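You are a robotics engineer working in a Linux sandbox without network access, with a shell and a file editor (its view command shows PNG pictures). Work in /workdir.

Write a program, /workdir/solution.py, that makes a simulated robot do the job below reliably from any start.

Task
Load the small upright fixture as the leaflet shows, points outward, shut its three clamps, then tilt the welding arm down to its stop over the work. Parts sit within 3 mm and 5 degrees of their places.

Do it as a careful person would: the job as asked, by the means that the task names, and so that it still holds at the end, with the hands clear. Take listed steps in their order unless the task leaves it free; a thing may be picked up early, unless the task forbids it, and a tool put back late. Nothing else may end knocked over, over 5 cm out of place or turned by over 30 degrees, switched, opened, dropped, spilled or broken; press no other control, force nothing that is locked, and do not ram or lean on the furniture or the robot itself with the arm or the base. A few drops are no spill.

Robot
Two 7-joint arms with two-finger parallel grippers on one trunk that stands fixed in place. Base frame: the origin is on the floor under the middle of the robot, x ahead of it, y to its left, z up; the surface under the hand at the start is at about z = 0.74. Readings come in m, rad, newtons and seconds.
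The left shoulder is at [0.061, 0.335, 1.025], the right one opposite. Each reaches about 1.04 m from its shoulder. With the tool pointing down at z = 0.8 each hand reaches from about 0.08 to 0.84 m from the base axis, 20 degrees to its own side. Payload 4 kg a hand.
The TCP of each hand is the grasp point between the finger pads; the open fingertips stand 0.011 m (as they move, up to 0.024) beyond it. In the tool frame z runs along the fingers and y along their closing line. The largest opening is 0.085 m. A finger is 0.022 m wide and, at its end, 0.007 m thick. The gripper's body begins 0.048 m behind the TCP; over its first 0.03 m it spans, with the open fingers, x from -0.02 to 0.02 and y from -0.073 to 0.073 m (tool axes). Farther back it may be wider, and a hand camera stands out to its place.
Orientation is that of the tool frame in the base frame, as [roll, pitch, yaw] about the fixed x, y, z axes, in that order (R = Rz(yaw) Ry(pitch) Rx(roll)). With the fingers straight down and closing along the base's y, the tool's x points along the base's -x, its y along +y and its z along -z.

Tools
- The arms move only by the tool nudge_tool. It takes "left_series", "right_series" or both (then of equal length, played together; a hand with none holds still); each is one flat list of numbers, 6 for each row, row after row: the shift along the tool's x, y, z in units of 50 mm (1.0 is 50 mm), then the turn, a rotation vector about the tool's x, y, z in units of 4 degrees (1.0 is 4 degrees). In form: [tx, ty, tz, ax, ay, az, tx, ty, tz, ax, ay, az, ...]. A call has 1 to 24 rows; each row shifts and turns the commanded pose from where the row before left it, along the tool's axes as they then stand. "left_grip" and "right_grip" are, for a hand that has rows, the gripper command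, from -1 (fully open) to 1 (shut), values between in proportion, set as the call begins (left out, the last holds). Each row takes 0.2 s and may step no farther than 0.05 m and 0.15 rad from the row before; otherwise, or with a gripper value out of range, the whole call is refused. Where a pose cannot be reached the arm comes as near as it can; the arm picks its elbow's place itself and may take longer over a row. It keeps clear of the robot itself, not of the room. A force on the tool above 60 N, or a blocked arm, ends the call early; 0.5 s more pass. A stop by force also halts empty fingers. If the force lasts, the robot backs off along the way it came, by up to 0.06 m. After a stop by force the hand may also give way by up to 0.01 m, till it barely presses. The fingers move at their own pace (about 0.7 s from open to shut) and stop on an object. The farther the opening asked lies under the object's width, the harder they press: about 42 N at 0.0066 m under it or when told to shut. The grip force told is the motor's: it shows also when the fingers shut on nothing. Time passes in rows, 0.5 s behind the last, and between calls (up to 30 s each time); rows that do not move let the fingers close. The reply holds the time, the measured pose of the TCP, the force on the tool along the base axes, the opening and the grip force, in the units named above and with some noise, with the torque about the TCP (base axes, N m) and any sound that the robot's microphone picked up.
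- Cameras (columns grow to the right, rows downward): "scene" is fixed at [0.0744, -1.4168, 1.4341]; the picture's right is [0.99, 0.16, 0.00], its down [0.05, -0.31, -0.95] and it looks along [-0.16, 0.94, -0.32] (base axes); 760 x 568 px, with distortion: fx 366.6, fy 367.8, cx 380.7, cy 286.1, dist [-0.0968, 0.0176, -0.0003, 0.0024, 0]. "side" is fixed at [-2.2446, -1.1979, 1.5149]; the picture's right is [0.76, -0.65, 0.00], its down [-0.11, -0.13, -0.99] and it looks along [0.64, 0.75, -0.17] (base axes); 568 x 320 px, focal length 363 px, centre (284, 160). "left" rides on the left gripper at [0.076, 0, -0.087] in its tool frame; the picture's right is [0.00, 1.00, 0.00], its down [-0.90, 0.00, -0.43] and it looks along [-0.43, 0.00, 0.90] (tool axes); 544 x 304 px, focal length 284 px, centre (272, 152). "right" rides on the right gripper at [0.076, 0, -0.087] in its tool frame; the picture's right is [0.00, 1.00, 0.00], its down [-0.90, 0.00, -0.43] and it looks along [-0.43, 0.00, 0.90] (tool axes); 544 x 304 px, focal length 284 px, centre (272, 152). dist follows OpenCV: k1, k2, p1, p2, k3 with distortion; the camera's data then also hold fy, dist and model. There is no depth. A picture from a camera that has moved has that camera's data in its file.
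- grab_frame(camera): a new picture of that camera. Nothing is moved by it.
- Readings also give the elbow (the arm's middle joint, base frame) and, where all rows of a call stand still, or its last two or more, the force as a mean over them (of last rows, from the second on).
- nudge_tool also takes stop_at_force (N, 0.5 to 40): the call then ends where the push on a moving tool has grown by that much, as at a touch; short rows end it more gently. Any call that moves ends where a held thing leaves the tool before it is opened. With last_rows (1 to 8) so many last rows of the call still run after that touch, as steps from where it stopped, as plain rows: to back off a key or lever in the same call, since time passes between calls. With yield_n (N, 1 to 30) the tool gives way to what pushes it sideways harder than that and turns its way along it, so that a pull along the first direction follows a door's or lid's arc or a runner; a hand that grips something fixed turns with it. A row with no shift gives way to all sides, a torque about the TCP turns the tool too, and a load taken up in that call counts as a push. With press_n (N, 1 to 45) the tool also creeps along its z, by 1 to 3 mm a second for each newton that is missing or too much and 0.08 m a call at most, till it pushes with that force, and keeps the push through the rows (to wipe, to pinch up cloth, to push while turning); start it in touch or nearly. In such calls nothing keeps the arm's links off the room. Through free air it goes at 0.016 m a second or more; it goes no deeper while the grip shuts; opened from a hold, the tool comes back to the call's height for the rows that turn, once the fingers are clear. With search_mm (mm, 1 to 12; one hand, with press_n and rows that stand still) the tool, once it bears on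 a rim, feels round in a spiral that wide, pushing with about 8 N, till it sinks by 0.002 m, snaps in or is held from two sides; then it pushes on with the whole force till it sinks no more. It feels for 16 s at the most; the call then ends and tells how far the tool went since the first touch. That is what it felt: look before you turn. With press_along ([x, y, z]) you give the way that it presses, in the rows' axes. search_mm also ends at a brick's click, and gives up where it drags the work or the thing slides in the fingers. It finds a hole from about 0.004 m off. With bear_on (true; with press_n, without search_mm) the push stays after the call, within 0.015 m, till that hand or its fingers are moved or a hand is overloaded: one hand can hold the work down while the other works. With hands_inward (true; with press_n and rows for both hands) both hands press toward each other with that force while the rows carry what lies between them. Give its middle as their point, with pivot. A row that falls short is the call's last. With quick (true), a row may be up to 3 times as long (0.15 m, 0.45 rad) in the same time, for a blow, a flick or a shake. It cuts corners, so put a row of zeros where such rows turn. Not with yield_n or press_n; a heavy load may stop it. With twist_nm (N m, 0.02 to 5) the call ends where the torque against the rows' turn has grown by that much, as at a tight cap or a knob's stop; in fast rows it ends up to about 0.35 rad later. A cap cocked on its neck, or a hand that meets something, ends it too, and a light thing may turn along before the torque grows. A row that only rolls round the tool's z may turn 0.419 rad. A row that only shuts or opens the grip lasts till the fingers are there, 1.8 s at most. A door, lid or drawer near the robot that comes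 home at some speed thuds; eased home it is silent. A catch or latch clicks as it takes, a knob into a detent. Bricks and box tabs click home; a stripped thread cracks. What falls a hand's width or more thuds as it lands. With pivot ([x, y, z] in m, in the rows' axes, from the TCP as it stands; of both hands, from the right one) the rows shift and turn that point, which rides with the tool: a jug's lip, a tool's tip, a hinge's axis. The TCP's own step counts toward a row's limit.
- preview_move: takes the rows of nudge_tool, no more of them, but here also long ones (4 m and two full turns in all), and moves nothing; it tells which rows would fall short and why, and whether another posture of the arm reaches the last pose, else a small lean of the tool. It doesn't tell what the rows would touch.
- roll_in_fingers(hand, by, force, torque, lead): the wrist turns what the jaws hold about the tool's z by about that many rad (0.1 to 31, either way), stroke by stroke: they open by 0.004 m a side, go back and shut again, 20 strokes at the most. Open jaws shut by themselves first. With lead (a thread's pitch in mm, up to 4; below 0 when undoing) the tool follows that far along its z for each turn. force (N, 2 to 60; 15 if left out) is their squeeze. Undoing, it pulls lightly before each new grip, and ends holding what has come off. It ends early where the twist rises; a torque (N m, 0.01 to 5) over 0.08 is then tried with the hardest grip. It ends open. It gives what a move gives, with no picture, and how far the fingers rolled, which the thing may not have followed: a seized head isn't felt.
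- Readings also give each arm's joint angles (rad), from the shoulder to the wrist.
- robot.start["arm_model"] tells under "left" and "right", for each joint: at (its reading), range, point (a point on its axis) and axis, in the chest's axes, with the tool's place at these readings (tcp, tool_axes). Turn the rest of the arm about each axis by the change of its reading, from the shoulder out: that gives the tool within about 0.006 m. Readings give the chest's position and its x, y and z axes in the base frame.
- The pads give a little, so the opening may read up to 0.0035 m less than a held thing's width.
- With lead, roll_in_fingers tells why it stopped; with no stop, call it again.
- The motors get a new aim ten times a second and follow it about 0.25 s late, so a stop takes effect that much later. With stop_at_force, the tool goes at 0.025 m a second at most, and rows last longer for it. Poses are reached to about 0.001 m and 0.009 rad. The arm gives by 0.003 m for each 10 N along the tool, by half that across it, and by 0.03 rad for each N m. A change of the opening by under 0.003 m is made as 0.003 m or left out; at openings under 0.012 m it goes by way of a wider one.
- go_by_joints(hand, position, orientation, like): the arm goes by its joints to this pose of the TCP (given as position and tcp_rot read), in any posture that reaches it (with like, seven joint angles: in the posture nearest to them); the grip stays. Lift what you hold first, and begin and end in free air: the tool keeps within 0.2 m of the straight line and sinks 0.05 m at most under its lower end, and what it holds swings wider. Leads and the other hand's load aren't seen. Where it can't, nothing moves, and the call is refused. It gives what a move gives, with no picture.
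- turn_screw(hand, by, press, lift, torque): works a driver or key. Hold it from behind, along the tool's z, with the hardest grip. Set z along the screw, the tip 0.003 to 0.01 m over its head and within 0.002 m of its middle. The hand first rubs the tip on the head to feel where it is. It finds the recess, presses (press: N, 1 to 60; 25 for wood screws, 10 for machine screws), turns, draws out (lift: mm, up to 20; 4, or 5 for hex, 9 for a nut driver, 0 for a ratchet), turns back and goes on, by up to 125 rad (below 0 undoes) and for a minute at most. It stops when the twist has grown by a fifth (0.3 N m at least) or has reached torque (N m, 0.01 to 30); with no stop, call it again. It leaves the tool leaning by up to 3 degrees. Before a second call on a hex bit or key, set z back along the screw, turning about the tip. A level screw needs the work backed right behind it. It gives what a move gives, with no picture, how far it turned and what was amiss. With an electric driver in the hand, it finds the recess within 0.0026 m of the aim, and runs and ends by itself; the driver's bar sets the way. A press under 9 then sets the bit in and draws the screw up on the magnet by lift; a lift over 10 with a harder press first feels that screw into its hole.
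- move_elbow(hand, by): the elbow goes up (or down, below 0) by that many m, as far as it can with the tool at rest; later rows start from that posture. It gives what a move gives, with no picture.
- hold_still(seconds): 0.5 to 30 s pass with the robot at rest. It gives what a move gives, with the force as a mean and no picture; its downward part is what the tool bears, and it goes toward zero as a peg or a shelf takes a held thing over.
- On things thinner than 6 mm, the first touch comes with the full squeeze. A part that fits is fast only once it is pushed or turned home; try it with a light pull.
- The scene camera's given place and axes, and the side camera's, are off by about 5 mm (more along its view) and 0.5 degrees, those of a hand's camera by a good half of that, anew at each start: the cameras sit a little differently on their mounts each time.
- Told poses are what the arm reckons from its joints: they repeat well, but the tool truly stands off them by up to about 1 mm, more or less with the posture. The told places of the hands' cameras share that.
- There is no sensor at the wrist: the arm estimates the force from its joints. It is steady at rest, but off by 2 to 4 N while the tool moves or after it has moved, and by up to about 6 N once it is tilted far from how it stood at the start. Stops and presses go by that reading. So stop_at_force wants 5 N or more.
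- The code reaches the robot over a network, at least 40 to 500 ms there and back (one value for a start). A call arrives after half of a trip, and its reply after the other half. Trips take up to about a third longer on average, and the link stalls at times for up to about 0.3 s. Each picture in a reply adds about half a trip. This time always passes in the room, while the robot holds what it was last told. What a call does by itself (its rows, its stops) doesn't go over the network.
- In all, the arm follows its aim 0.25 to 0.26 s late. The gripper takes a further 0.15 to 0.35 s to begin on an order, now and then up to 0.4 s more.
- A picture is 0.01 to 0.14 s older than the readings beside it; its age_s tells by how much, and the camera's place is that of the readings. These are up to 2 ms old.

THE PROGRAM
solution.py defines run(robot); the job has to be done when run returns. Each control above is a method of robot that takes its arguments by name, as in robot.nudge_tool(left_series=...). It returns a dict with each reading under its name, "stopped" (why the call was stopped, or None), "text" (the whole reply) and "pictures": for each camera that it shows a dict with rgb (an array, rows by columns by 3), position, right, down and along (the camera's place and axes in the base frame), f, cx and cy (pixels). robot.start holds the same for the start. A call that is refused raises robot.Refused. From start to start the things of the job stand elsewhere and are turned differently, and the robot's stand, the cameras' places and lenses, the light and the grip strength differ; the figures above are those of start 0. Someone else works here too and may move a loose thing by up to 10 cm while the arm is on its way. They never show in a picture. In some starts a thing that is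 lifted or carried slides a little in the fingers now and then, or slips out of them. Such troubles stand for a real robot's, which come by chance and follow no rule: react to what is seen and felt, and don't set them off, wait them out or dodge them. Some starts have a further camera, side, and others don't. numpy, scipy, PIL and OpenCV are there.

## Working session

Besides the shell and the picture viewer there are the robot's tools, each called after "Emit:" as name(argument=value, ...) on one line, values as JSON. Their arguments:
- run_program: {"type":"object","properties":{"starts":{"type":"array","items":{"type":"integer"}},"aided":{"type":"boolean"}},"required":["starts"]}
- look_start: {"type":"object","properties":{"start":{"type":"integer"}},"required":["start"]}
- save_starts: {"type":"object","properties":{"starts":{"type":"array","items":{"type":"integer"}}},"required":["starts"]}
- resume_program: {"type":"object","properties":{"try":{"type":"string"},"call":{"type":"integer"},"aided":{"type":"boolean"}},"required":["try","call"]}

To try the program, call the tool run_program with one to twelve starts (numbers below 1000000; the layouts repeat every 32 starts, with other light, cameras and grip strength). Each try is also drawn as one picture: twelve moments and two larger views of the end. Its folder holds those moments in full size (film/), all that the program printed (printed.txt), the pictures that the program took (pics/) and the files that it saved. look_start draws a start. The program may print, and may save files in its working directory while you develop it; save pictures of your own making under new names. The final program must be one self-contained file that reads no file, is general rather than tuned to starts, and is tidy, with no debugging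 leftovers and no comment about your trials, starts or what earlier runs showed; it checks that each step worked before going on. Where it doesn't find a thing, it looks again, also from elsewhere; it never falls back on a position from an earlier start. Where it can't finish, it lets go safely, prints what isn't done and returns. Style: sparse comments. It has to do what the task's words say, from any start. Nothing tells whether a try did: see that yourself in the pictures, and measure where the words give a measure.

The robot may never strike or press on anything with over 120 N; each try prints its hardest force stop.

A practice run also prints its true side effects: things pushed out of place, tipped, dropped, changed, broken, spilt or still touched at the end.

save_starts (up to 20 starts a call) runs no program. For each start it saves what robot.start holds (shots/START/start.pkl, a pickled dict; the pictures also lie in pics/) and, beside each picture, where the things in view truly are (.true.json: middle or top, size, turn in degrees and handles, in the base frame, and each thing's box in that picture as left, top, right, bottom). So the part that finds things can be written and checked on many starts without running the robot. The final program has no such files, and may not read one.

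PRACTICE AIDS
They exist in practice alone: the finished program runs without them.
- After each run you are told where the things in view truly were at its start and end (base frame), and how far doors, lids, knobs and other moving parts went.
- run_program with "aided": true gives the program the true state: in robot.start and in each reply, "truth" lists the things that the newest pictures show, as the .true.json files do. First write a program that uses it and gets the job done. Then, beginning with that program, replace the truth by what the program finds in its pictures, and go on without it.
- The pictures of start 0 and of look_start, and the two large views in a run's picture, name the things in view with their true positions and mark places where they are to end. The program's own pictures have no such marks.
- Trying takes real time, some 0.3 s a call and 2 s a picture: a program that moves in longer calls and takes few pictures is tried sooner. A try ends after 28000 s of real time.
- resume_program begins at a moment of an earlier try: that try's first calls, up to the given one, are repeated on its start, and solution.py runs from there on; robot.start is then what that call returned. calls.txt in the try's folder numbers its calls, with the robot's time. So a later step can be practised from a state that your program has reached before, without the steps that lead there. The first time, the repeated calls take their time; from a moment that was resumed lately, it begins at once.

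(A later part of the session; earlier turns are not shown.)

```bash
cd /workdir && cat dev/src/70_handle.py
```

```text
# ---------------------------------------------------------------- moving parts

@dataclass(eq=False)
class Place:
    """Where a part is to stand. It comes in by one of the ways, each a list of offsets, and is let go at one of
    the releases; both come with a cost. A place without a name is a spot on the bench."""
    name: str
    kind: Kind
    pose: np.ndarray
    ways: list
    releases: list
    slack: float = 30.  # how far above its release a part may bear on something
    play: float = 3.  # how far from its pose along x it may stand before it is clamped
    spread: float = 14.  # how far the fingers open
    lean: float = 95.  # how far the hand may lean from the vertical
    part: Part = None

    def fault(self, pose):
        """The distance and the angle by which a part is off this place."""
        offset = carry(pose, self.kind.middle) - carry(self.pose, self.kind.middle)
        return offset, min(apart(pose @ s, self.pose)[1] for s in self.kind.symmetries)

    def holds(self, pose):
        offset, angle = self.fault(pose)
        return (np.abs(offset) < (self.play, 4, 3)).all() and angle < 6


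def fixture_slots():
    feet, uprights = [], []
    for name, side in (('right', -1), ('left', 1)):
        nest = shift(0, side * NEST_Y, NEST_Z)
        ways = [(0, [shift(-60, side * 3, 22), shift(z=9)]),
                (0.4, [shift(-75, side * 3, 20) @ about(nest[:3, 3], turn(y=20)), shift(-25, 0, 9), shift(z=8)]),
                (1, [shift(-85, side * 3, 12) @ about(nest[:3, 3], turn(y=12)), shift(-55, 0, 6), shift(z=6)])]
        feet.append(Place(name + ' foot', FOOT, nest, ways, [(0, nest)], slack=1.9, spread=8))
        pose = shift(z=5) @ nest @ turn(z=90 - 90 * side)
        ways = [(0, [shift(-85, side * 1.5, 32), shift(-1.5, side * 1.5, 32)])]
        releases = [(0, shift(-0.3, side * 1.3) @ pose)]
        uprights.append(Place(name + ' upright', UPRIGHT, pose, ways, releases, slack=6, play=5, lean=32))
    # The hand only fits between the uprights leaning toward the robot, so the tube is set down on its near edge.
    releases = [(lean / 40 + abs(x + 7) / 10, shift(x, 0, 79) @ about((-8, 0, -8), turn(y=-lean)))
                for lean in (0, 6, 10, 14, 18, 22) for x in (-3, -5, -7, -9)]
    ways = [(0, [shift(z=155), shift(z=132)])]
    return feet + uprights + [Place('cross tube', CROSS, shift(-1.6, 0, 79), ways, releases, slack=3, play=11, spread=6)]


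class Transfer(namedtuple('Transfer', 'arm grasp pick place release way route', defaults=[()])):
    """A part's move: the grasp in its frame, the tool's pose at the pick, and where and by which way it is let go."""

    @property
    def path(self):
        return [offset @ self.release @ self.grasp for offset in (*self.way, np.eye(4))]

    @property
    def approach(self):
        return [backed(self.pick, CLEAR), self.pick, shift(z=LIFT) @ self.pick]


CLEAR, LIFT = 22, 15
Station = namedtuple('Station', 'place release way')


def backed(tool, distance):
    return tool @ shift(z=-distance)


class Planner(Watch):
    """Chooses arms, grasps and spots on the bench that take a part to its slot, and the routes between them."""

    def __init__(self, robot):
        super().__init__(robot)
        self.failures = []

    def cramp(self, part, tools, steps, width, least):
        """The cost of the hand's nearness to other things over the steps(tools); infinite under the least clearance."""
        hand, obstacles, gap = hand_boxes(round(width)), self.obstacles([part])[:-1], np.full(len(tools), 12.)
        for poses in steps(tools):
            live = np.flatnonzero(gap > least)
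            for batch in np.array_split(live, 1 + len(live) // 1000) if len(live) else ():
                boxes = poses[batch, None] @ hand
                fingers, body = lowest(boxes[:, :10]), lowest(boxes[:, 10:])
                gap[batch] = np.min([gap[batch], gaps(boxes, obstacles, 12), 12 * (fingers > 1), body - 8], 0)
        return np.where(gap > least, 3 / np.maximum(gap, least), np.inf)

    def stretch(self, tools, lean):
        """A first guess at the cost of some tool poses, for each arm."""
        span = np.stack([arm.chain.span(inv(arm.base) @ tools) for arm in self.arms_in_use], -1)
        cost = np.maximum(0, 320 - span) / 60 + np.maximum(0, span - 660) / 80
        for k, arm in enumerate(self.arms_in_use):
            cost[..., k] += 0.2 * arm.parked + self.misgiving(arm, tools)
        able = (span > 258) & (span < 725) & (-tools[..., 2, 2, None] > np.cos(np.radians(lean)))
        return np.where(able, cost, np.inf)

    def misgiving(self, arm, tools):
        """The extra cost of poses near which something has failed before."""
        return sum(1.5 * (norm((tools - pose) * (60, 60, 60, 1), axis=(-2, -1)) < 20) for other, pose in self.failures if other is arm)

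    def picks(self, part, poses, grasps):
        """The costs, by pose, grasp and arm, of taking hold of a part."""
        tools = poses[:, None] @ grasps
        costs = self.stretch(tools, 53)
        able = np.isfinite(costs).any(2)
        costs[able] += self.cramp(part, tools[able], lambda t: (backed(t, d) for d in (0, CLEAR / 2, CLEAR)),
                                  part.kind.width + 14, 1.2)[:, None]
        return costs

    def puts(self, part, place, grasps):
        """A place's stations and the costs, by station, grasp and arm, of putting a part there and drawing back."""
        more, releases = map(np.array, zip(*place.releases))
        tools = releases[:, None] @ grasps
        reach = self.stretch(tools, place.lean) + more[:, None, None]
        able, stations, costs = np.isfinite(reach).any(2), [], []
        for cost, way in place.ways:
            offsets = dense([offset @ place.pose for offset in way] + [place.pose], 15, 5)[::-1] @ inv(place.pose)
            stations += [Station(place, release, way) for release in releases]
            costs.append(reach + cost)
            costs[-1][able] += self.cramp(part, tools[able], lambda t: (offset @ t for offset in offsets),
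                                          part.kind.width + place.spread, 0.5)[:, None]
        return stations, np.concatenate(costs)

    def spots(self, part, goal):
        """The place made of free spots on the bench, on the way to a goal, at which a part can be set down."""
        kind, free = part.kind, self.free.astype(np.uint8)
        for b in np.concatenate([self.things([part]), self.clutter]):
            corners = np.stack(BENCH_GRID.index(carry(b, CORNERS))[::-1], 1).astype(np.int32)
            cv2.fillConvexPoly(free, cv2.convexHull(corners), 0)
        room, points = cv2.distanceTransform(free, cv2.DIST_L2, 3) * BENCH_GRID.cell, BENCH_GRID.points[::8, ::8]
        cost = np.maximum(0, 85 - room[::8, ::8]) / 40 + np.maximum(0, 150 - brink(points)) / 120
        order = cost + (roundabout(points, part.middle) + roundabout(points, goal - (100, 0, 0))) / 500
        order[(room[::8, ::8] < 36) | (points[..., 0] > 190)] = np.inf
        rests = [max((rest @ s for rest in kind.rests for s in kind.symmetries), key=lambda r: r[2, :3] @ part.pose[2, :3])]
        releases = []
        for _ in range(16):
            k = np.unravel_index(order.argmin(), order.shape)
            if np.isfinite(order[k]):
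                poses = (shift(*points[k]) @ turn(z=yaw) @ rest for yaw in range(0, 360, 30)
                         for rest in rests + [np.eye(4)] * (kind is UPRIGHT))
                releases += [(cost[k], pose) for pose in poses if room[BENCH_GRID.index(carry(pose, kind.points))].min() > 12]
            order[norm(points - points[k], axis=2) < 60] = np.inf
        if not releases:
            raise NoWay('no free spot on the bench')
        return Place('', kind, np.eye(4), [(0, [shift(z=38)])], releases)

    def plan(self, part, slot):
        """The first transfer on a part's way to its slot, with regrips if need be. Without a slot it is just set down."""
        kind, holder = part.kind, next((arm for arm in self.arms if arm.load is part), None)
        own = [(np.inf, inv(holder.hold)), *kind.grasps] if holder else kind.grasps
        costs, grasps = map(np.array, zip(*[(cost, s @ grasp) for s in kind.symmetries for cost, grasp in own]))
        first = self.picks(part, part.pose[None], grasps)[0] + costs[:, None]
        if holder:
            first[:] = np.inf
            first[0, self.arms_in_use.index(holder)] = 0
        goals, last = self.puts(part, slot or self.spots(part, part.middle), grasps if slot else grasps[:1])
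        if slot:
            twins = [norm((inv(s) @ grasps)[:, None] - grasps, axis=(2, 3)).argmin(1) for s in kind.symmetries]
            goals = [goal._replace(release=goal.release @ inv(s)) for s in kind.symmetries for goal in goals]
            last = np.concatenate([last[:, twin] for twin in twins])
        else:
            grasps, first = grasps[:1], first[:1]
        cost, plan = self.cheapest(part, grasps, first[None], goals, last)
        if slot and cost > (30 if holder else 8):
            ranks = [np.argsort(c)[:n] for c, n in ((first.min(1), 20), (last.min((0, 2)) + costs, 30), (costs, 24))]
            some = np.unique(np.concatenate(ranks))
            spots, middle = self.puts(part, self.spots(part, slot.pose[:3, 3]), grasps[some])
            picks = self.picks(part, np.array([spot.release for spot in spots]), grasps[some]) + costs[some, None]
            regripped = self.cheapest(part, grasps[some], np.r_[picks, first[None, some]], spots + goals, np.r_[middle, last[:, some]])
            cost, plan = min((cost, plan), regripped, key=lambda item: item[0])
        if plan is None:
            raise NoWay(f'no way to move the {kind.name} on')
        return plan

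    def cheapest(self, part, grasps, picks, stations, puts):
        """The cost of the best chain of transfers, and its first. Spots come first both in picks and in stations;
        then follows the part's own pose in picks, and the goals in stations. Chains are tried out in the order of their
        guessed costs, and what one trial shows corrects the guesses for similar transfers."""
        start, releases = len(picks) - 1, np.array([station.release for station in stations])
        poses, nodes = np.r_[releases[:start], [part.pose]], np.where(np.arange(len(stations)) < start, np.arange(len(stations)), -1)
        ends = np.array([carry(station.way[0] @ station.release, part.kind.middle) for station in stations])
        ahead, edges = np.where(nodes < 0, 0, np.inf), []
        for sources, count in ((range(start), 12), (range(start), 12), ([start], 2000)):
            known = ahead.copy()
            for k in sources:
                turning = np.degrees(np.arccos(((releases[:, :3, :3] * poses[k, :3, :3]).sum((1, 2)) / 2 - 0.5).clip(-1, 1)))
                way = 3 + roundabout(ends, carry(poses[k], part.kind.middle)) / 350 + turning / 200
                guess = picks[k] + puts + way[:, None, None]
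                for arm in range(picks.shape[2]):
                    total = (guess[..., arm] + known[:, None]).ravel()
                    best = [n for n in np.argpartition(total, min(count, total.size - 1))[:count] if np.isfinite(total[n])]
                    edges += [(k, *divmod(n, len(grasps)), arm, guess[..., arm].flat[n]) for n in best]
                    if k < start:
                        ahead[k] = min(ahead[k], total.min())
        if not edges:
            return np.inf, None
        *indices, cost = np.unique(edges, axis=0).T
        source, station, grasp, arm = np.array(indices, int)
        target, stage, trials, effort = nodes[station], np.zeros(len(cost), int), {}, 0
        traits = [(tools[:, :3, [0, 2, 3]] * (1, 1.6, 1 / 130)).reshape(-1, 9)
                  for tools in (poses[source] @ grasps[grasp], releases[station] @ grasps[grasp])]
        while effort < 700:
            doubted, to_go = cost + (2 - stage) * effort / 120, np.r_[np.full(start + 1, np.inf), 0]
            for _ in range(4):
                np.minimum.at(to_go, source, doubted + to_go[target])
            if to_go[start] == np.inf:
                break
            chain = []
            while not chain or target[chain[-1]] >= 0:
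                chain.append(np.where(source == (target[chain[-1]] if chain else start), doubted + to_go[target], np.inf).argmin())
            e = min(chain[::-1], key=lambda e: stage[e])
            if stage[e] == 2:
                log('   chain', effort, [(trials[e].arm.name, trials[e].release[:3, 3].round(), cost[e].round(1)) for e in chain])  # DEV
                return to_go[start], trials[chain[0]]
            held = source[e] == start and self.arms_in_use[arm[e]].load is part
            if stage[e] == 0:
                trials[e] = Transfer(self.arms_in_use[arm[e]], grasps[grasp[e]], poses[source[e]] @ grasps[grasp[e]], *stations[station[e]])
                surprise, causes = self.try_postures(trials[e], held)
            else:
                trials[e], surprise = self.try_route(part, trials[e], held)
                causes = (0, 1)
            log('   trial', stage[e], trials[e].arm.name, pp(trials[e].pick @ inv(DOWN)), pp(trials[e].path[-1] @ inv(DOWN)), cost[e].round(1), round(surprise, 1), causes)  # DEV
            likeness = np.exp(-sum(((traits[k] - traits[k][e]) ** 2).sum(1) for k in causes)) * (arm == arm[e]) * (stage <= stage[e])
            cost = np.maximum(1, cost + likeness * min(surprise, 4) / 2)
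            cost[e] += surprise - min(surprise, 4) / 2
            effort += 1 + stage[e] * (8 if surprise < np.inf else 24)
            stage[e] += 1
        return np.inf, None

    def least_strain(self, arm, path, from_here=False):
        if from_here:
            return self.strain(arm, arm.joints[None], dense(path, 45, 10), self.surroundings(arm))[0][0]
        postures = self.postures(arm, path, planning=True)
        return postures[0][0] if postures else np.inf

    def try_postures(self, transfer, held):
        """How much more awkward than usual a transfer is for the arm, and at which of its ends."""
        arm, path = transfer.arm, transfer.path
        apiece = 0 if held else self.least_strain(arm, transfer.approach), self.least_strain(arm, path)
        if max(apiece) == np.inf:
            return np.inf, [np.argmax(apiece)]
        lattice = Lattice(shift(z=30) @ transfer.pick, path[0], np.zeros(3), (0, 0, 1))
        in_one = (self.least_strain(arm, [transfer.pick, *lattice.sketch(turned), *path], held) + k
                  for k, turned in enumerate(lattice.turns))
        return next((total for total in in_one if total < 4 + max(apiece)), 4 + max(apiece)) - 0.7, (0, 1)

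    def try_route(self, part, transfer, held):
        """A transfer with its route, and how much worse than usual that is."""
        arm, start = transfer.arm, transfer.pick if held else transfer.approach[-1]
        q = [arm.joints] if held else [q for _, q in self.postures(arm, transfer.approach[::-1], planning=True)]
        route = q and self.route(arm, np.array(q), start, transfer.path, part, inv(transfer.grasp), planning=True)
        if not route:
            return transfer, np.inf
        usual = 0.5 + roundabout(start[:3, 3], transfer.path[0][:3, 3]) / 200 + transfer.path[0][2, 3] / 120
        return transfer._replace(route=route.poses), (route.cost - usual) / 2


def squared(hold):
    """A part's pose in the hand once the pads have centred it and turned its nearest face to them."""
    axis = hold[:3, np.abs(hold[1, :3]).argmax()]
    spin = np.degrees(np.cross(axis * np.sign(axis[1]), (0, 1, 0)))
    hold = about(PADS, turn(*spin)) @ hold
    return shift(y=-hold[1, 3]) @ hold


class Handler(Planner):
    """Picks and places."""

    def pick(self, part, plan):
        """Takes hold of a part, unless it turns out to lie otherwise than the plan assumes."""
        arm, kind, planned = plan.arm, part.kind, part.pose
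        self.inspect(arm, part, plan.pick, [*plan.approach, *plan.route, *plan.path])
        if apart(plan.pick, part.pose @ plan.grasp) > (6,) or apart(planned, part.pose)[1] > 5:
            return
        arm.grip(kind.width + 14)
        self.travel(arm, [*plan._replace(pick=part.pose @ plan.grasp).approach, *plan.route, *plan.path])
        self.confirm(arm, part)
        tool = part.pose @ plan.grasp
        arm.go([backed(tool, 12)], step=5, touch=10)
        arm.go([backed(tool, 4)], step=3, touch=8, trim=True)
        arm.move([tool], step=2, touch=8, trim=True)
        if apart(arm.tool, tool)[0] > 3:
            raise Setback('the fingers met something')
        arm.grip(0)
        if abs(arm.width - kind.width + 1) > 3:
            raise Lost(part, 'was not between the fingers')
        arm.load, arm.hold, arm.down = part, squared(inv(arm.tool) @ part.pose), -arm.tool[2, :3]
        rest = arm.tool @ arm.hold
        arm.go([shift(z=LIFT) @ arm.tool], step=5, touch=20)
        self.check_hold(arm)
        slide, pivot = apart(inv(arm.hold) @ shift(*PADS), plan.grasp @ shift(*PADS))
        if slide > 7.5 or pivot > 9:
            self.lower(arm, rest)
            self.let_go(arm, rest, 14)
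            arm.go([backed(arm.tool, CLEAR)], step=5, touch=12)

    def lower(self, arm, release, slack=0.):
        """Lowers the load until it bears on something; returns how far above its release that is."""
        tool, height = release @ inv(arm.hold), arm.load.middle[2] - carry(release, arm.load.kind.middle)[2]
        arm.go([shift(z=height) @ tool], step=3, touch=10)
        stops = [z for z in (height - 4, height - 9, 12, 6) if 5 < z < height - 3]
        for z in sorted(stops, reverse=True) + [-3, -8, -14]:
            for _ in range(3):
                before = arm.tool[2, 3]
                trouble = arm.move([shift(z=z) @ tool], step=2 if before - tool[2, 3] < 45 else 4, touch=7, trim=True)
                arm.mind_load()
                height = arm.tool[2, 3] - tool[2, 3]
                if not trouble or height < slack or before - arm.tool[2, 3] < 0.7:
                    break
            if trouble:
                log('lowered to', round(height, 2))  # DEV
                return height
        arm.hold = inv(tool) @ shift(z=10) @ release
        raise Setback('nothing bears the part')

    @staticmethod
    def let_go(arm, release, spread):
        part, arm.load = arm.load, None
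        part.pose = shift(*(part.middle - carry(release, part.kind.middle))[:2]) @ release
        arm.grip(part.kind.width + spread)

    def refitted(self, plan):
        """The plan for the hold as it now is, if the hand still fits."""
        arm, place = plan.arm, plan.place
        plan = plan._replace(grasp=inv(arm.hold))
        same_way = replace(place, ways=[(0, plan.way)], releases=[(0, plan.release)])
        return plan if np.isfinite(self.puts(arm.load, same_way, plan.grasp[None])[1]).any() else None

    def put(self, plan):
        """Brings the load to its place and lets go, unless it has slid so far that the plan no longer holds."""
        arm, place, part = plan.arm, plan.place, plan.arm.load
        self.travel(arm, plan.path)
        for k in range(len(plan.way)):
            if k:
                arm.go([plan.path[k]], step=5, touch=10)
            self.check_hold(arm)
            if (plan := self.refitted(plan)) is None:
                return
            if apart(arm.tool, plan.path[k])[0] > 2:
                arm.go([plan.path[k]], step=4, touch=10)
        for x, y in [(0, 0), (0, 0), (0, 1.3), (0, -1.3), (1.3, 0), (-1.3, 0)]:
            if self.lower(arm, shift(x, y) @ plan.release, place.slack * bool(place.name)) < place.slack:
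                break
            arm.go([shift(z=12) @ arm.tool], step=4)
            self.check_hold(arm)
        else:
            arm.go([plan.way[-1] @ plan.release @ inv(arm.hold)], step=5, touch=15)
            raise Setback(f'the {part.kind.name} does not go home')
        self.let_go(arm, plan.release, place.spread)
        if place.name:
            part.slot, place.part = place, part
        arm.go([offset @ arm.tool for offset in plan.way[::-1]], step=5, touch=12)
        if place.name:
            self.settle(arm, place)

    def settle(self, arm, slot):
        """Checks how a part stands in its slot after it was let go."""
        self.tag = 'settle ' + slot.kind.name  # DEV
        slot.part.pose = shift(*(slot.part.middle - carry(slot.pose, slot.kind.middle))[:2]) @ slot.pose
        self.check_slot(slot, [self.snap(arm)])

    def check_slot(self, slot, views):
        part = slot.part
        self.locate(part, views, 4, tilt=1, shade=0.7)
        log('slot', slot.name, *slot.fault(part.pose))  # DEV
        if not slot.holds(part.pose):
            part.slot = slot.part = None
            raise Setback(f'the {slot.name} does not sit right')
```

```bash
cd /workdir && cat dev/src/65_look.py dev/src/80_job.py
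```

```text
    def look(self, arm, points, distance, heading=0., like=None, then=(), but=None, elevation=68):
        """A picture of some points from about a distance and a heading, or with the hand turned about as in 'like';
        if possible in a posture that can go on through the poses in 'then'."""
        points = np.atleast_2d(points)
        middle, blockers, obstacles = points.mean(0), self.blockers(but), self.obstacles()
        wanted = [] if like is None else [(like @ arm.mount)[:3, :3]]
        wanted += [(turn(z=heading + a) @ turn(y=e - 65) @ DOWN @ arm.mount)[:3, :3]
                   for a in range(0, 360, 30) for e in (elevation, elevation - 17, elevation + 17)]
        options = []
        for axes, far in itertools.product(wanted, (1, 1.25, 0.85, 1.6, 2)):
            camera = frame(axes, middle) @ turn(x=-7) @ shift(z=-distance * far)
            seen = carry(inv(camera), points)
            seen = (np.abs(seen[:, :2] / seen[:, 2:] - (0, -0.12)) < (0.85, 0.38)).all(1) & ~hidden(points, camera[:3, 3], blockers)
            cost = apart(frame(axes), frame(wanted[0]))[1] / 90 + 2 * abs(far - 1) + 5 * (1 - seen.mean())
            options.append((cost, camera @ inv(arm.mount)))
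        options.sort(key=lambda option: option[0])
        tools = (tool for _, tool in options if gaps((tool @ hand_boxes(round(OPEN)))[None], obstacles, 25)[0] >= 24
                 and self.postures(arm, [tool], planning=True))
        for tool in itertools.islice(tools, 3):
            try:
                self.travel(arm, [tool, *then] if self.postures(arm, [tool, *then], planning=True) else [tool])
            except NoWay:
                continue
            if arm.width < OPEN - 3:
                arm.grip(OPEN)
            return self.snap(arm)
        raise NoWay('no place to look from')

    def look_with_either(self, points, distance, **options):
        """The same with the working hand or, if that cannot get there, with the other."""
        *others, last = sorted(self.arms_in_use, key=lambda arm: arm.parked)
        for arm in others:
            with suppress(NoWay):
                return self.look(arm, points, distance, **options)
        return self.look(last, points, distance, **options)

    def find_fixture(self):
        """Ties both arms and their cameras to the fixture; returns the views that were taken for it."""
        views = [View(arm, self.robot.start['pictures'][arm.name]) for arm in self.arms]
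        pose, score = spot_fixture(views, self.clamps)
        for yaw, arm in itertools.product((0, 30, -30), self.arms):
            if score > 0.65:
                break
            arm.move([arm.base @ shift(*arm.told[:2, 3], 1230) @ turn(z=yaw) @ DOWN])
            views.append(self.snap(arm))
            pose, score = spot_fixture(views, self.clamps)
        if score < 0.45:
            raise Missing('the fixture was not found')
        for arm in self.arms:
            arm.base = arm.mean_base = inv(pose) @ arm.base
        for arm in self.arms[::-1]:
            for k, (x, y, heading) in enumerate(((0, 60, 15), (60, 150, 75), (0, 0, 0), (0, 40, 40))):
                if not arm.calibrated:
                    with suppress(NoWay):
                        views.append(self.look(arm, (x, arm.side * y, 30), 440, -arm.side * heading))
                    if k:
                        self.calibrate(arm, [view for view in views if view.arm is arm])
        self.arms_in_use = [arm for arm in self.arms if arm.calibrated]
        if not self.arms_in_use:
            raise Missing('the fixture could not be made out')
        return [view for view in views if view.arm.calibrated]

    def map_bench(self, views):
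        """Marks where the bench is bare, but for the parts, and what else stands on it."""
        odd = []
        for view in views:
            known = self.open_pixels(view) & ~view.cover([carry(b, CORNERS) for p in self.parts for b in p.boxes()], 3)
            odd.append(np.where(np.abs(view.warm - view.arm.wood - 0.07) > 0.33, 1., -1.) * known)
        self.free = self.hull(views, odd, 0) < -0.5
        for part in self.parts:
            offsets = carry(inv(part.pose), BENCH_GRID.level(part.middle[2])) - part.kind.middle
            self.free |= (np.abs(offsets) < np.ptp(part.kind.points, axis=0) / 2 + 25).all(2)
        self.free &= on_bench(BENCH_GRID.points)
        tops = ((self.hull(views, odd, 18) > 0.4) & on_bench(BENCH_GRID.points)).astype(np.uint8)
        boxes = [box(-200, 250, 480, 900, 0, 100)]
        for outline in cv2.findContours(cv2.morphologyEx(tops, cv2.MORPH_OPEN, np.ones((6, 6))), cv2.RETR_EXTERNAL,
                                        cv2.CHAIN_APPROX_SIMPLE)[0]:
            centre, (a, b), yaw = cv2.minAreaRect(BENCH_GRID.points[outline[:, 0, 1], outline[:, 0, 0]].astype(np.float32))
            boxes.append(shift(*centre) @ turn(z=yaw) @ box(-a / 2 - 2, a / 2 + 2, -b / 2 - 2, b / 2 + 2, 0, 25))
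        self.clutter = np.array(boxes)
        log('clutter', [(b[:2, 3].round(), norm(b[:3, :2], axis=0).round()) for b in boxes[1:]])  # DEV

    def missing(self):
        return [kind for kind, count in NEEDED.items() if sum(part.kind is kind for part in self.parts) < count]

    def adopt(self, parts):
        for part in parts:
            if part.kind in self.missing() and all(gaps(part.boxes()[None], p.boxes(), 1)[0] > -4 for p in self.parts):
                self.parts.append(part)
                self.clutter = self.clutter[gaps(self.clutter, part.boxes(), 1) > -4]
                log('part', part.kind.name, pp(part.pose), log_truth(self, part))  # DEV

    def survey(self, views, near=None):
        """Looks the bench over, first near some point, until all the parts have turned up."""
        stops = [] if near is None else [(*near[:2], 0), (*near[:2], math.copysign(70, -near[1]))]
        stops += [(-90, -90, 0), (-90, 110, 0), (110, -150, 90), (110, 260, -70), (150, -60, 150), (260, 280, 0),
                  (150, 120, -140), (-90, 0, 80), (-90, 0, -80), (280, -150, 60), (-60, 300, 0), (-60, -220, 0)]
        self.tag = 'survey'  # DEV
        if views:
            self.adopt(self.find_lying(views, self.missing()))
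        for x, y, heading in stops:
            if self.missing():
                with suppress(NoWay):
                    views.append(self.look_with_either((x, y, 0), 400, heading=heading))
                    for some in (views, views[-1:])[len(views) < 2:]:
                        self.adopt(self.find_lying(some, self.missing()))
        if self.missing():
            raise Missing(f'the {self.missing()[0].name} was not found')

    def locate(self, part, views, reach, tilt=0.3, shade=0.3):
        """Finds a part anew within reach of where it is thought to be, whichever way round it lies or stands."""
        kind, middle, offsets = part.kind, part.middle, np.arange(-reach, reach + 1, 2)
        moves = np.array([shift(x, y) @ about(middle, turn(z=yaw))
                          for x in offsets for y in offsets for yaw in offsets[np.abs(offsets) < 9]])
        ways = [part.pose @ way for way in kind.ways_round if (part.pose @ way)[2, 2] > -0.5]
        poses = np.concatenate([moves @ way for way in ways])
        borne, whole = sum(view.scan(kind.edges, inv(view.pose) @ poses, self.open_pixels(view, part)) for view in views)
        fits = [self.fit_part(part, pose, views, (3, 3, tilt, tilt, tilt, 3), (4, 2.5, 1.5), shade)
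                for pose in [part.pose, *leaders(poses, borne - whole / 2, kind.points, 10)]]
        fit = max(fits, key=lambda fit: fit.evidence + 1.5 * (apart(fit.pose, part.pose)[1] < 30))
        log('locate', kind.name, change(part.pose, fit.pose), round(fit.support, 2), round(fit.weight), [round(f.evidence) for f in fits], end=' ')  # DEV
        part.pose = fit.pose
        log(pp(part.pose), log_truth(self, part))  # DEV
        if fit.support < 0.5:
            raise Lost(part)

    def inspect(self, arm, part, like, then):
        """Takes a good look at a loose part before the hand closes in on it."""
        points = carry(part.pose, np.unique(part.kind.points.round(-1), axis=0) * 0.9 + 0.1 * part.kind.middle)
        self.tag = 'inspect ' + part.kind.name  # DEV
        view = self.look(arm, points, 170 + 0.6 * np.ptp(points, axis=0).max(), like=like, then=then, but=part)
        self.locate(part, [view], 12)

    def confirm(self, arm, part):
        self.tag = 'confirm ' + part.kind.name  # DEV
        fit = self.fit_part(part, part.pose, [self.snap(arm)], (1.5, 1.5, 0.4, 0.3, 0.3, 1), (4, 2.5, 1.5))
        log('confirm', part.kind.name, change(part.pose, fit.pose), round(fit.support, 2), round(fit.weight), end=' ')  # DEV
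        if fit.evidence < -3:
            raise Setback(f'the {part.kind.name} is not between the fingers')
        part.pose = fit.pose
        log(log_truth(self, part))  # DEV

    def check_hold(self, arm):
        """Measures how the load sits in the fingers."""
        arm.mind_load()
        self.tag = 'hold ' + arm.load.kind.name  # DEV
        before = arm.hold  # DEV
        arm.hold, arm.down = self.fit_hold(arm, self.snap(arm)), -arm.tool[2, :3]
        arm.load.pose = arm.tool @ arm.hold
        log('hold', (carry(arm.hold @ inv(before), PADS) - PADS), change(before, arm.hold)[3:], log_truth(self, arm.load))  # DEV
        arm.mind_load()

    @staticmethod
    def fit_hold(arm, view):
        """A load can slide downward between the pads and turn about their closing line."""
        kind, to_camera = arm.load.kind, inv(arm.mount @ arm.lens)

        def fitted(hold):
            sighting = Sighting(view, kind.edges, lambda x: to_camera @ about(PADS, twist(x)) @ hold, kind.shades, 0.7)
            x = align([sighting], (1.5, 0.3, 1.5, 0.3, 1.5, 0.3), (4, 3, 2, 1.5))
            return Match(about(PADS, twist(x)) @ hold, [sighting])

        def merit(fit):
            slide, pivot = apart(inv(arm.hold) @ shift(*PADS), inv(fit.pose) @ shift(*PADS))
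            return fit.evidence - slide / 5 - pivot / 3

        downs = unit(np.array([arm.down, -arm.tool[2, :3], arm.down - arm.tool[2, :3]]) * (1, 0, 1))
        moves = list(itertools.product(downs, np.arange(-3, 31, 1.5), np.arange(-24, 25, 2)))
        holds = np.array([shift(*down * slide) @ about(PADS, turn(y=pivot)) for down, slide, pivot in moves]) @ arm.hold
        borne, whole = view.scan(kind.edges, to_camera @ holds, ~view.hand_mask())
        odds = np.array([abs(slide) + 2 * abs(pivot) for _, slide, pivot in moves]) / 250
        fits = [fitted(hold) for hold in [arm.hold, *leaders(holds, borne / (whole + 2) - odds, kind.points, 10, 3)]]
        log('   fits', [(round(merit(f)), round(f.support, 1)) for f in fits])  # DEV
        return max(fits, key=merit).pose

    def lever_angle(self, arm, lever):
        """Looks where a lever's coloured grip stands."""
        self.tag = 'after ' + lever.name  # DEV
        angles = np.arange(-15, lever.travel + 16)
        points = np.array([carry(lever.pose(a), [(lever.radius + r, 0, 0) for r in range(-9, 10, 3)]) for a in angles])
        view = self.look(arm, points[15:-15:8, 3], 170 + lever.radius, like=arm.tool, but=lever)
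        pixels = view.project(carry(inv(view.pose), points)).astype(np.float32)
        shown = cv2.remap(view.colour(lever.colour).astype(np.float32), pixels, None, cv2.INTER_LINEAR).mean(1)
        shown *= np.abs(angles - angles[shown.argmax()]) < 700 / lever.radius
        log('lever', lever.name, round(shown.max(), 2), np.average(angles, weights=shown + 1e-9).round(1), lever_now(self))  # DEV
        if shown.max() < 0.3:
            raise Setback(f'the {lever.name} is not to be seen')
        return float(np.average(angles, weights=shown).clip(0, lever.travel))
# ---------------------------------------------------------------- the job

class Job(Handler):
    def __init__(self, robot):
        super().__init__(robot)
        self.slots, self.intent, self.checked = fixture_slots(), None, False

    def fill(self, slot):
        """One step toward having a slot's part in it."""
        part = next((arm.load for arm in self.arms if arm.load), None)
        plan, self.intent = self.intent, None
        if part:
            plan = plan and self.refitted(plan) or self.plan(part, slot if slot.kind is part.kind else None)
        else:
            loose = sorted((p for p in self.parts if p.kind is slot.kind and not p.slot), key=lambda p: self.remoteness(p, slot))
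            for part in loose:
                with suppress(*[NoWay] * (part is not loose[-1])):
                    plan = self.plan(part, slot)
                    break
        log('PUT' if plan.arm.load else 'PICK', slot.name, plan.arm.name, plan.place.name or None, 0, pp(plan.pick @ inv(DOWN)), pp(plan.release))  # DEV
        pose = plan.path[-1] if plan.arm.load else plan.pick
        try:
            if plan.arm.load:
                self.put(plan)
            else:
                self.pick(part, plan)
                self.intent = plan.arm.load and plan
        except Setback:
            self.failures.append((plan.arm, pose))
            raise

    @staticmethod
    def remoteness(part, slot):
        return norm(part.middle - slot.pose[:3, 3]) - 10 * part.middle[2]

    def check_slots(self):
        """Looks at all the parts in the fixture from two sides."""
        self.tag = 'check'  # DEV
        points = np.concatenate([carry(slot.pose, [(-15, 0, 0), 2 * slot.kind.middle - (15, 0, 0)]) for slot in self.slots])
        views = [self.look_with_either(points, 330, heading=heading, elevation=42) for heading in (20, -20)]
        self.checked = True
        for slot in self.slots[:1:-1]:
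            self.check_slot(slot, views)

    def choose(self, paths, width, lever):
        """The roomiest and easiest of some (cost, path) for the hand at a lever, and the arm for it."""
        obstacles, best = self.obstacles([lever]), (np.inf, None, None)
        for cost, path in paths:
            gap = gaps(dense(path, 10, 5)[:, None] @ hand_boxes(width), obstacles, 15).min()
            for arm in self.arms_in_use if gap > 3 else ():
                total = cost + 6 / gap + 0.5 * arm.parked + self.misgiving(arm, path[0])
                if total < best[0]:
                    best = min(best, (total + self.least_strain(arm, path), arm, path), key=lambda option: option[0])
        if best[1] is None:
            raise NoWay(f'the {lever.name} is out of reach')
        self.failures.append((best[1], best[2][0]))
        return best[1:]

    def shut(self, lever):
        """Pushes a clamp's grip round with the closed fingertips until it has snapped over and bears on its stop."""
        def tool(tips, lean, yaw):
            return shift(*tips) @ turn(y=-lean) @ turn(z=yaw) @ DOWN @ shift(z=-tip(0))

        angles, paths = np.arange(-10, 112, 10), []
        for lean in (0, 12, 24):
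            if lever is self.clamps[2]:
                arc = [carry(lever.pose(a), (42, -15, 0)) for a in angles[1:]]
                paths += [(lean / 20, [tool(p, lean, yaw) for p in [arc[0] + (18, 0, 0), *arc, arc[-1] - (2, 0, 4)]])
                          for yaw in (90, -90)]
            else:
                way = -np.sign(lever.hinge[1, 3])
                paths += [(abs(lean - 12) / 40 + abs(share - 0.7) + flip / 300,
                           [tool(carry(lever.pose(a), (46, -20, 0)) - (0, 0, 10), lean, flip + way * share * (a + 10)) for a in angles])
                          for share in (0.7, 0.45) for flip in (0, 180)]
        arm, path = self.choose([(cost, [backed(path[0], 45), *path]) for cost, path in paths], 0, lever)
        self.travel(arm, path)
        self.tag = 'before ' + lever.name  # DEV
        self.snap(arm)
        arm.grip(0)
        arm.go(path[1:2], step=5, touch=10)
        if not arm.move(path[2:-3], step=4, touch=25):
            arm.move(path[-3:], step=2, touch=10)
        reached = min(range(len(path)), key=lambda k: apart(path[k], arm.tool)[0])
        lever.angle = min(lever.travel, 10 * reached)
        back = path[max(1, min(reached - 1, len(path) - 5))]
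        arm.go([back, backed(back, 45)], step=8, touch=20)
        lever.angle = self.lever_angle(arm, lever)
        lever.home = lever.angle > lever.travel - 10

    def tilt(self, lever):
        """Leads the welding arm by its handle down to its stop."""
        def tool(angle, lean, share, yaw):
            return shift(*lever.grip(angle)) @ turn(y=-lean - share * angle) @ turn(z=yaw) @ DOWN @ shift(z=-8)

        angles = [lever.angle, *np.arange(lever.angle + 4, 48, 4), max(48, lever.angle), 58]
        paths = [(abs(share - 0.5) + abs(lean - 10) / 60 + yaw / 300, [tool(a, lean, share, yaw) for a in angles])
                 for lean in (-10, 0, 10, 22, 35) for share in (0.7, 0.5, 0.3) for yaw in (0, 180)]
        arm, path = self.choose([(cost, [backed(path[0], 55), *path]) for cost, path in paths], 50, lever)
        self.travel(arm, path)
        arm.grip(50)
        self.tag = 'before ' + lever.name  # DEV
        self.snap(arm)
        arm.go(path[1:2], step=5, touch=10)
        arm.grip(20)
        borne = 19 < arm.width < 30 and (arm.move(path[2:-1], step=5, touch=20) or arm.move(path[-1:], step=2, touch=11))
        x, y, _ = carry(inv(lever.hinge), carry(arm.tool, (0, 0, 8)))
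        lever.angle = felt = math.degrees(math.atan2(y, x))
        arm.grip(50)
        arm.go([backed(arm.tool, 55)], step=8, touch=20)
        lever.angle = self.lever_angle(arm, lever)
        log('felt', felt)  # DEV
        lever.home = bool(borne) and felt > lever.travel - 2 and lever.angle > lever.travel - 4

    def to_do(self):
        """The steps that remain, in the leaflet's order."""
        steps = [(f'load the {slot.name}', partial(self.fill, slot)) for slot in self.slots if not slot.part]
        steps += [('check the parts', self.check_slots)] * (not self.checked)
        steps += [(f'shut the {lever.name}', partial(self.shut, lever)) for lever in self.clamps if not lever.home]
        return steps + [('tilt the welding arm', partial(self.tilt, self.welder))] * (not self.welder.home)

    def draw_back(self):
        """Takes an empty hand away from whatever it may be touching."""
        for arm in self.arms:
            if not arm.parked and not arm.load and gaps((arm.tool @ arm.boxes())[None], self.obstacles(), 20)[0] < 19:
                arm.move([backed(arm.tool, CLEAR)], step=4, touch=10)

    def search(self, part):
        """Looks for a part that has been moved or has fallen; till then the hands keep above it."""
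        arm, = [arm for arm in self.arms if not arm.parked]
        if arm.width < part.kind.width + 8:
            arm.grip(part.kind.width + 14)
        self.draw_back()
        self.parts.remove(part)
        if part.slot:
            part.slot.part = None
        self.floor = FLOOR + np.ptp(part.kind.points[:, 2])
        self.survey([], part.middle)
        self.floor = FLOOR

    def work(self):
        views = self.find_fixture()
        self.survey(views)
        self.map_bench(views)
        tries = Counter()
        while self.to_do():
            name, step = self.to_do()[0]
            tries[name] += 1
            if tries[name] > (40 if name.startswith('load') else 4):
                return
            try:
                step()
            except Lost as lost:
                print(f'{name}: {lost}')
                log('SETBACK', lost)  # DEV
                self.search(lost.part)
            except Setback as setback:
                print(f'{name}: {setback}')
                log('SETBACK', setback)  # DEV
                tries[name] += 3 * name.startswith('load')
                self.draw_back()

    def leave(self):
        """Sets down what is still held and takes both hands out of the way."""
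        for arm in sorted(self.arms_in_use, key=lambda arm: arm.parked):
            for _ in range(3):
                with suppress(Setback):
                    if arm.load:
                        self.put(self.plan(arm.load, None))
            with suppress(Setback):
                self.park(arm)


def run(robot):
    job = Job(robot)
    try:
        job.work()
    except (Missing, Setback) as trouble:
        print(trouble)
        log('GIVING UP', trouble)  # DEV
    except Exception:  # DEV
        save_shots(robot)  # DEV
        raise  # DEV
    job.leave()
    left = [name for name, _ in job.to_do()]
    print('Not done: ' + ', '.join(left) + '.' if left else 'The fixture is loaded and clamped, the welding arm is down.')
    save_shots(robot)  # DEV
```

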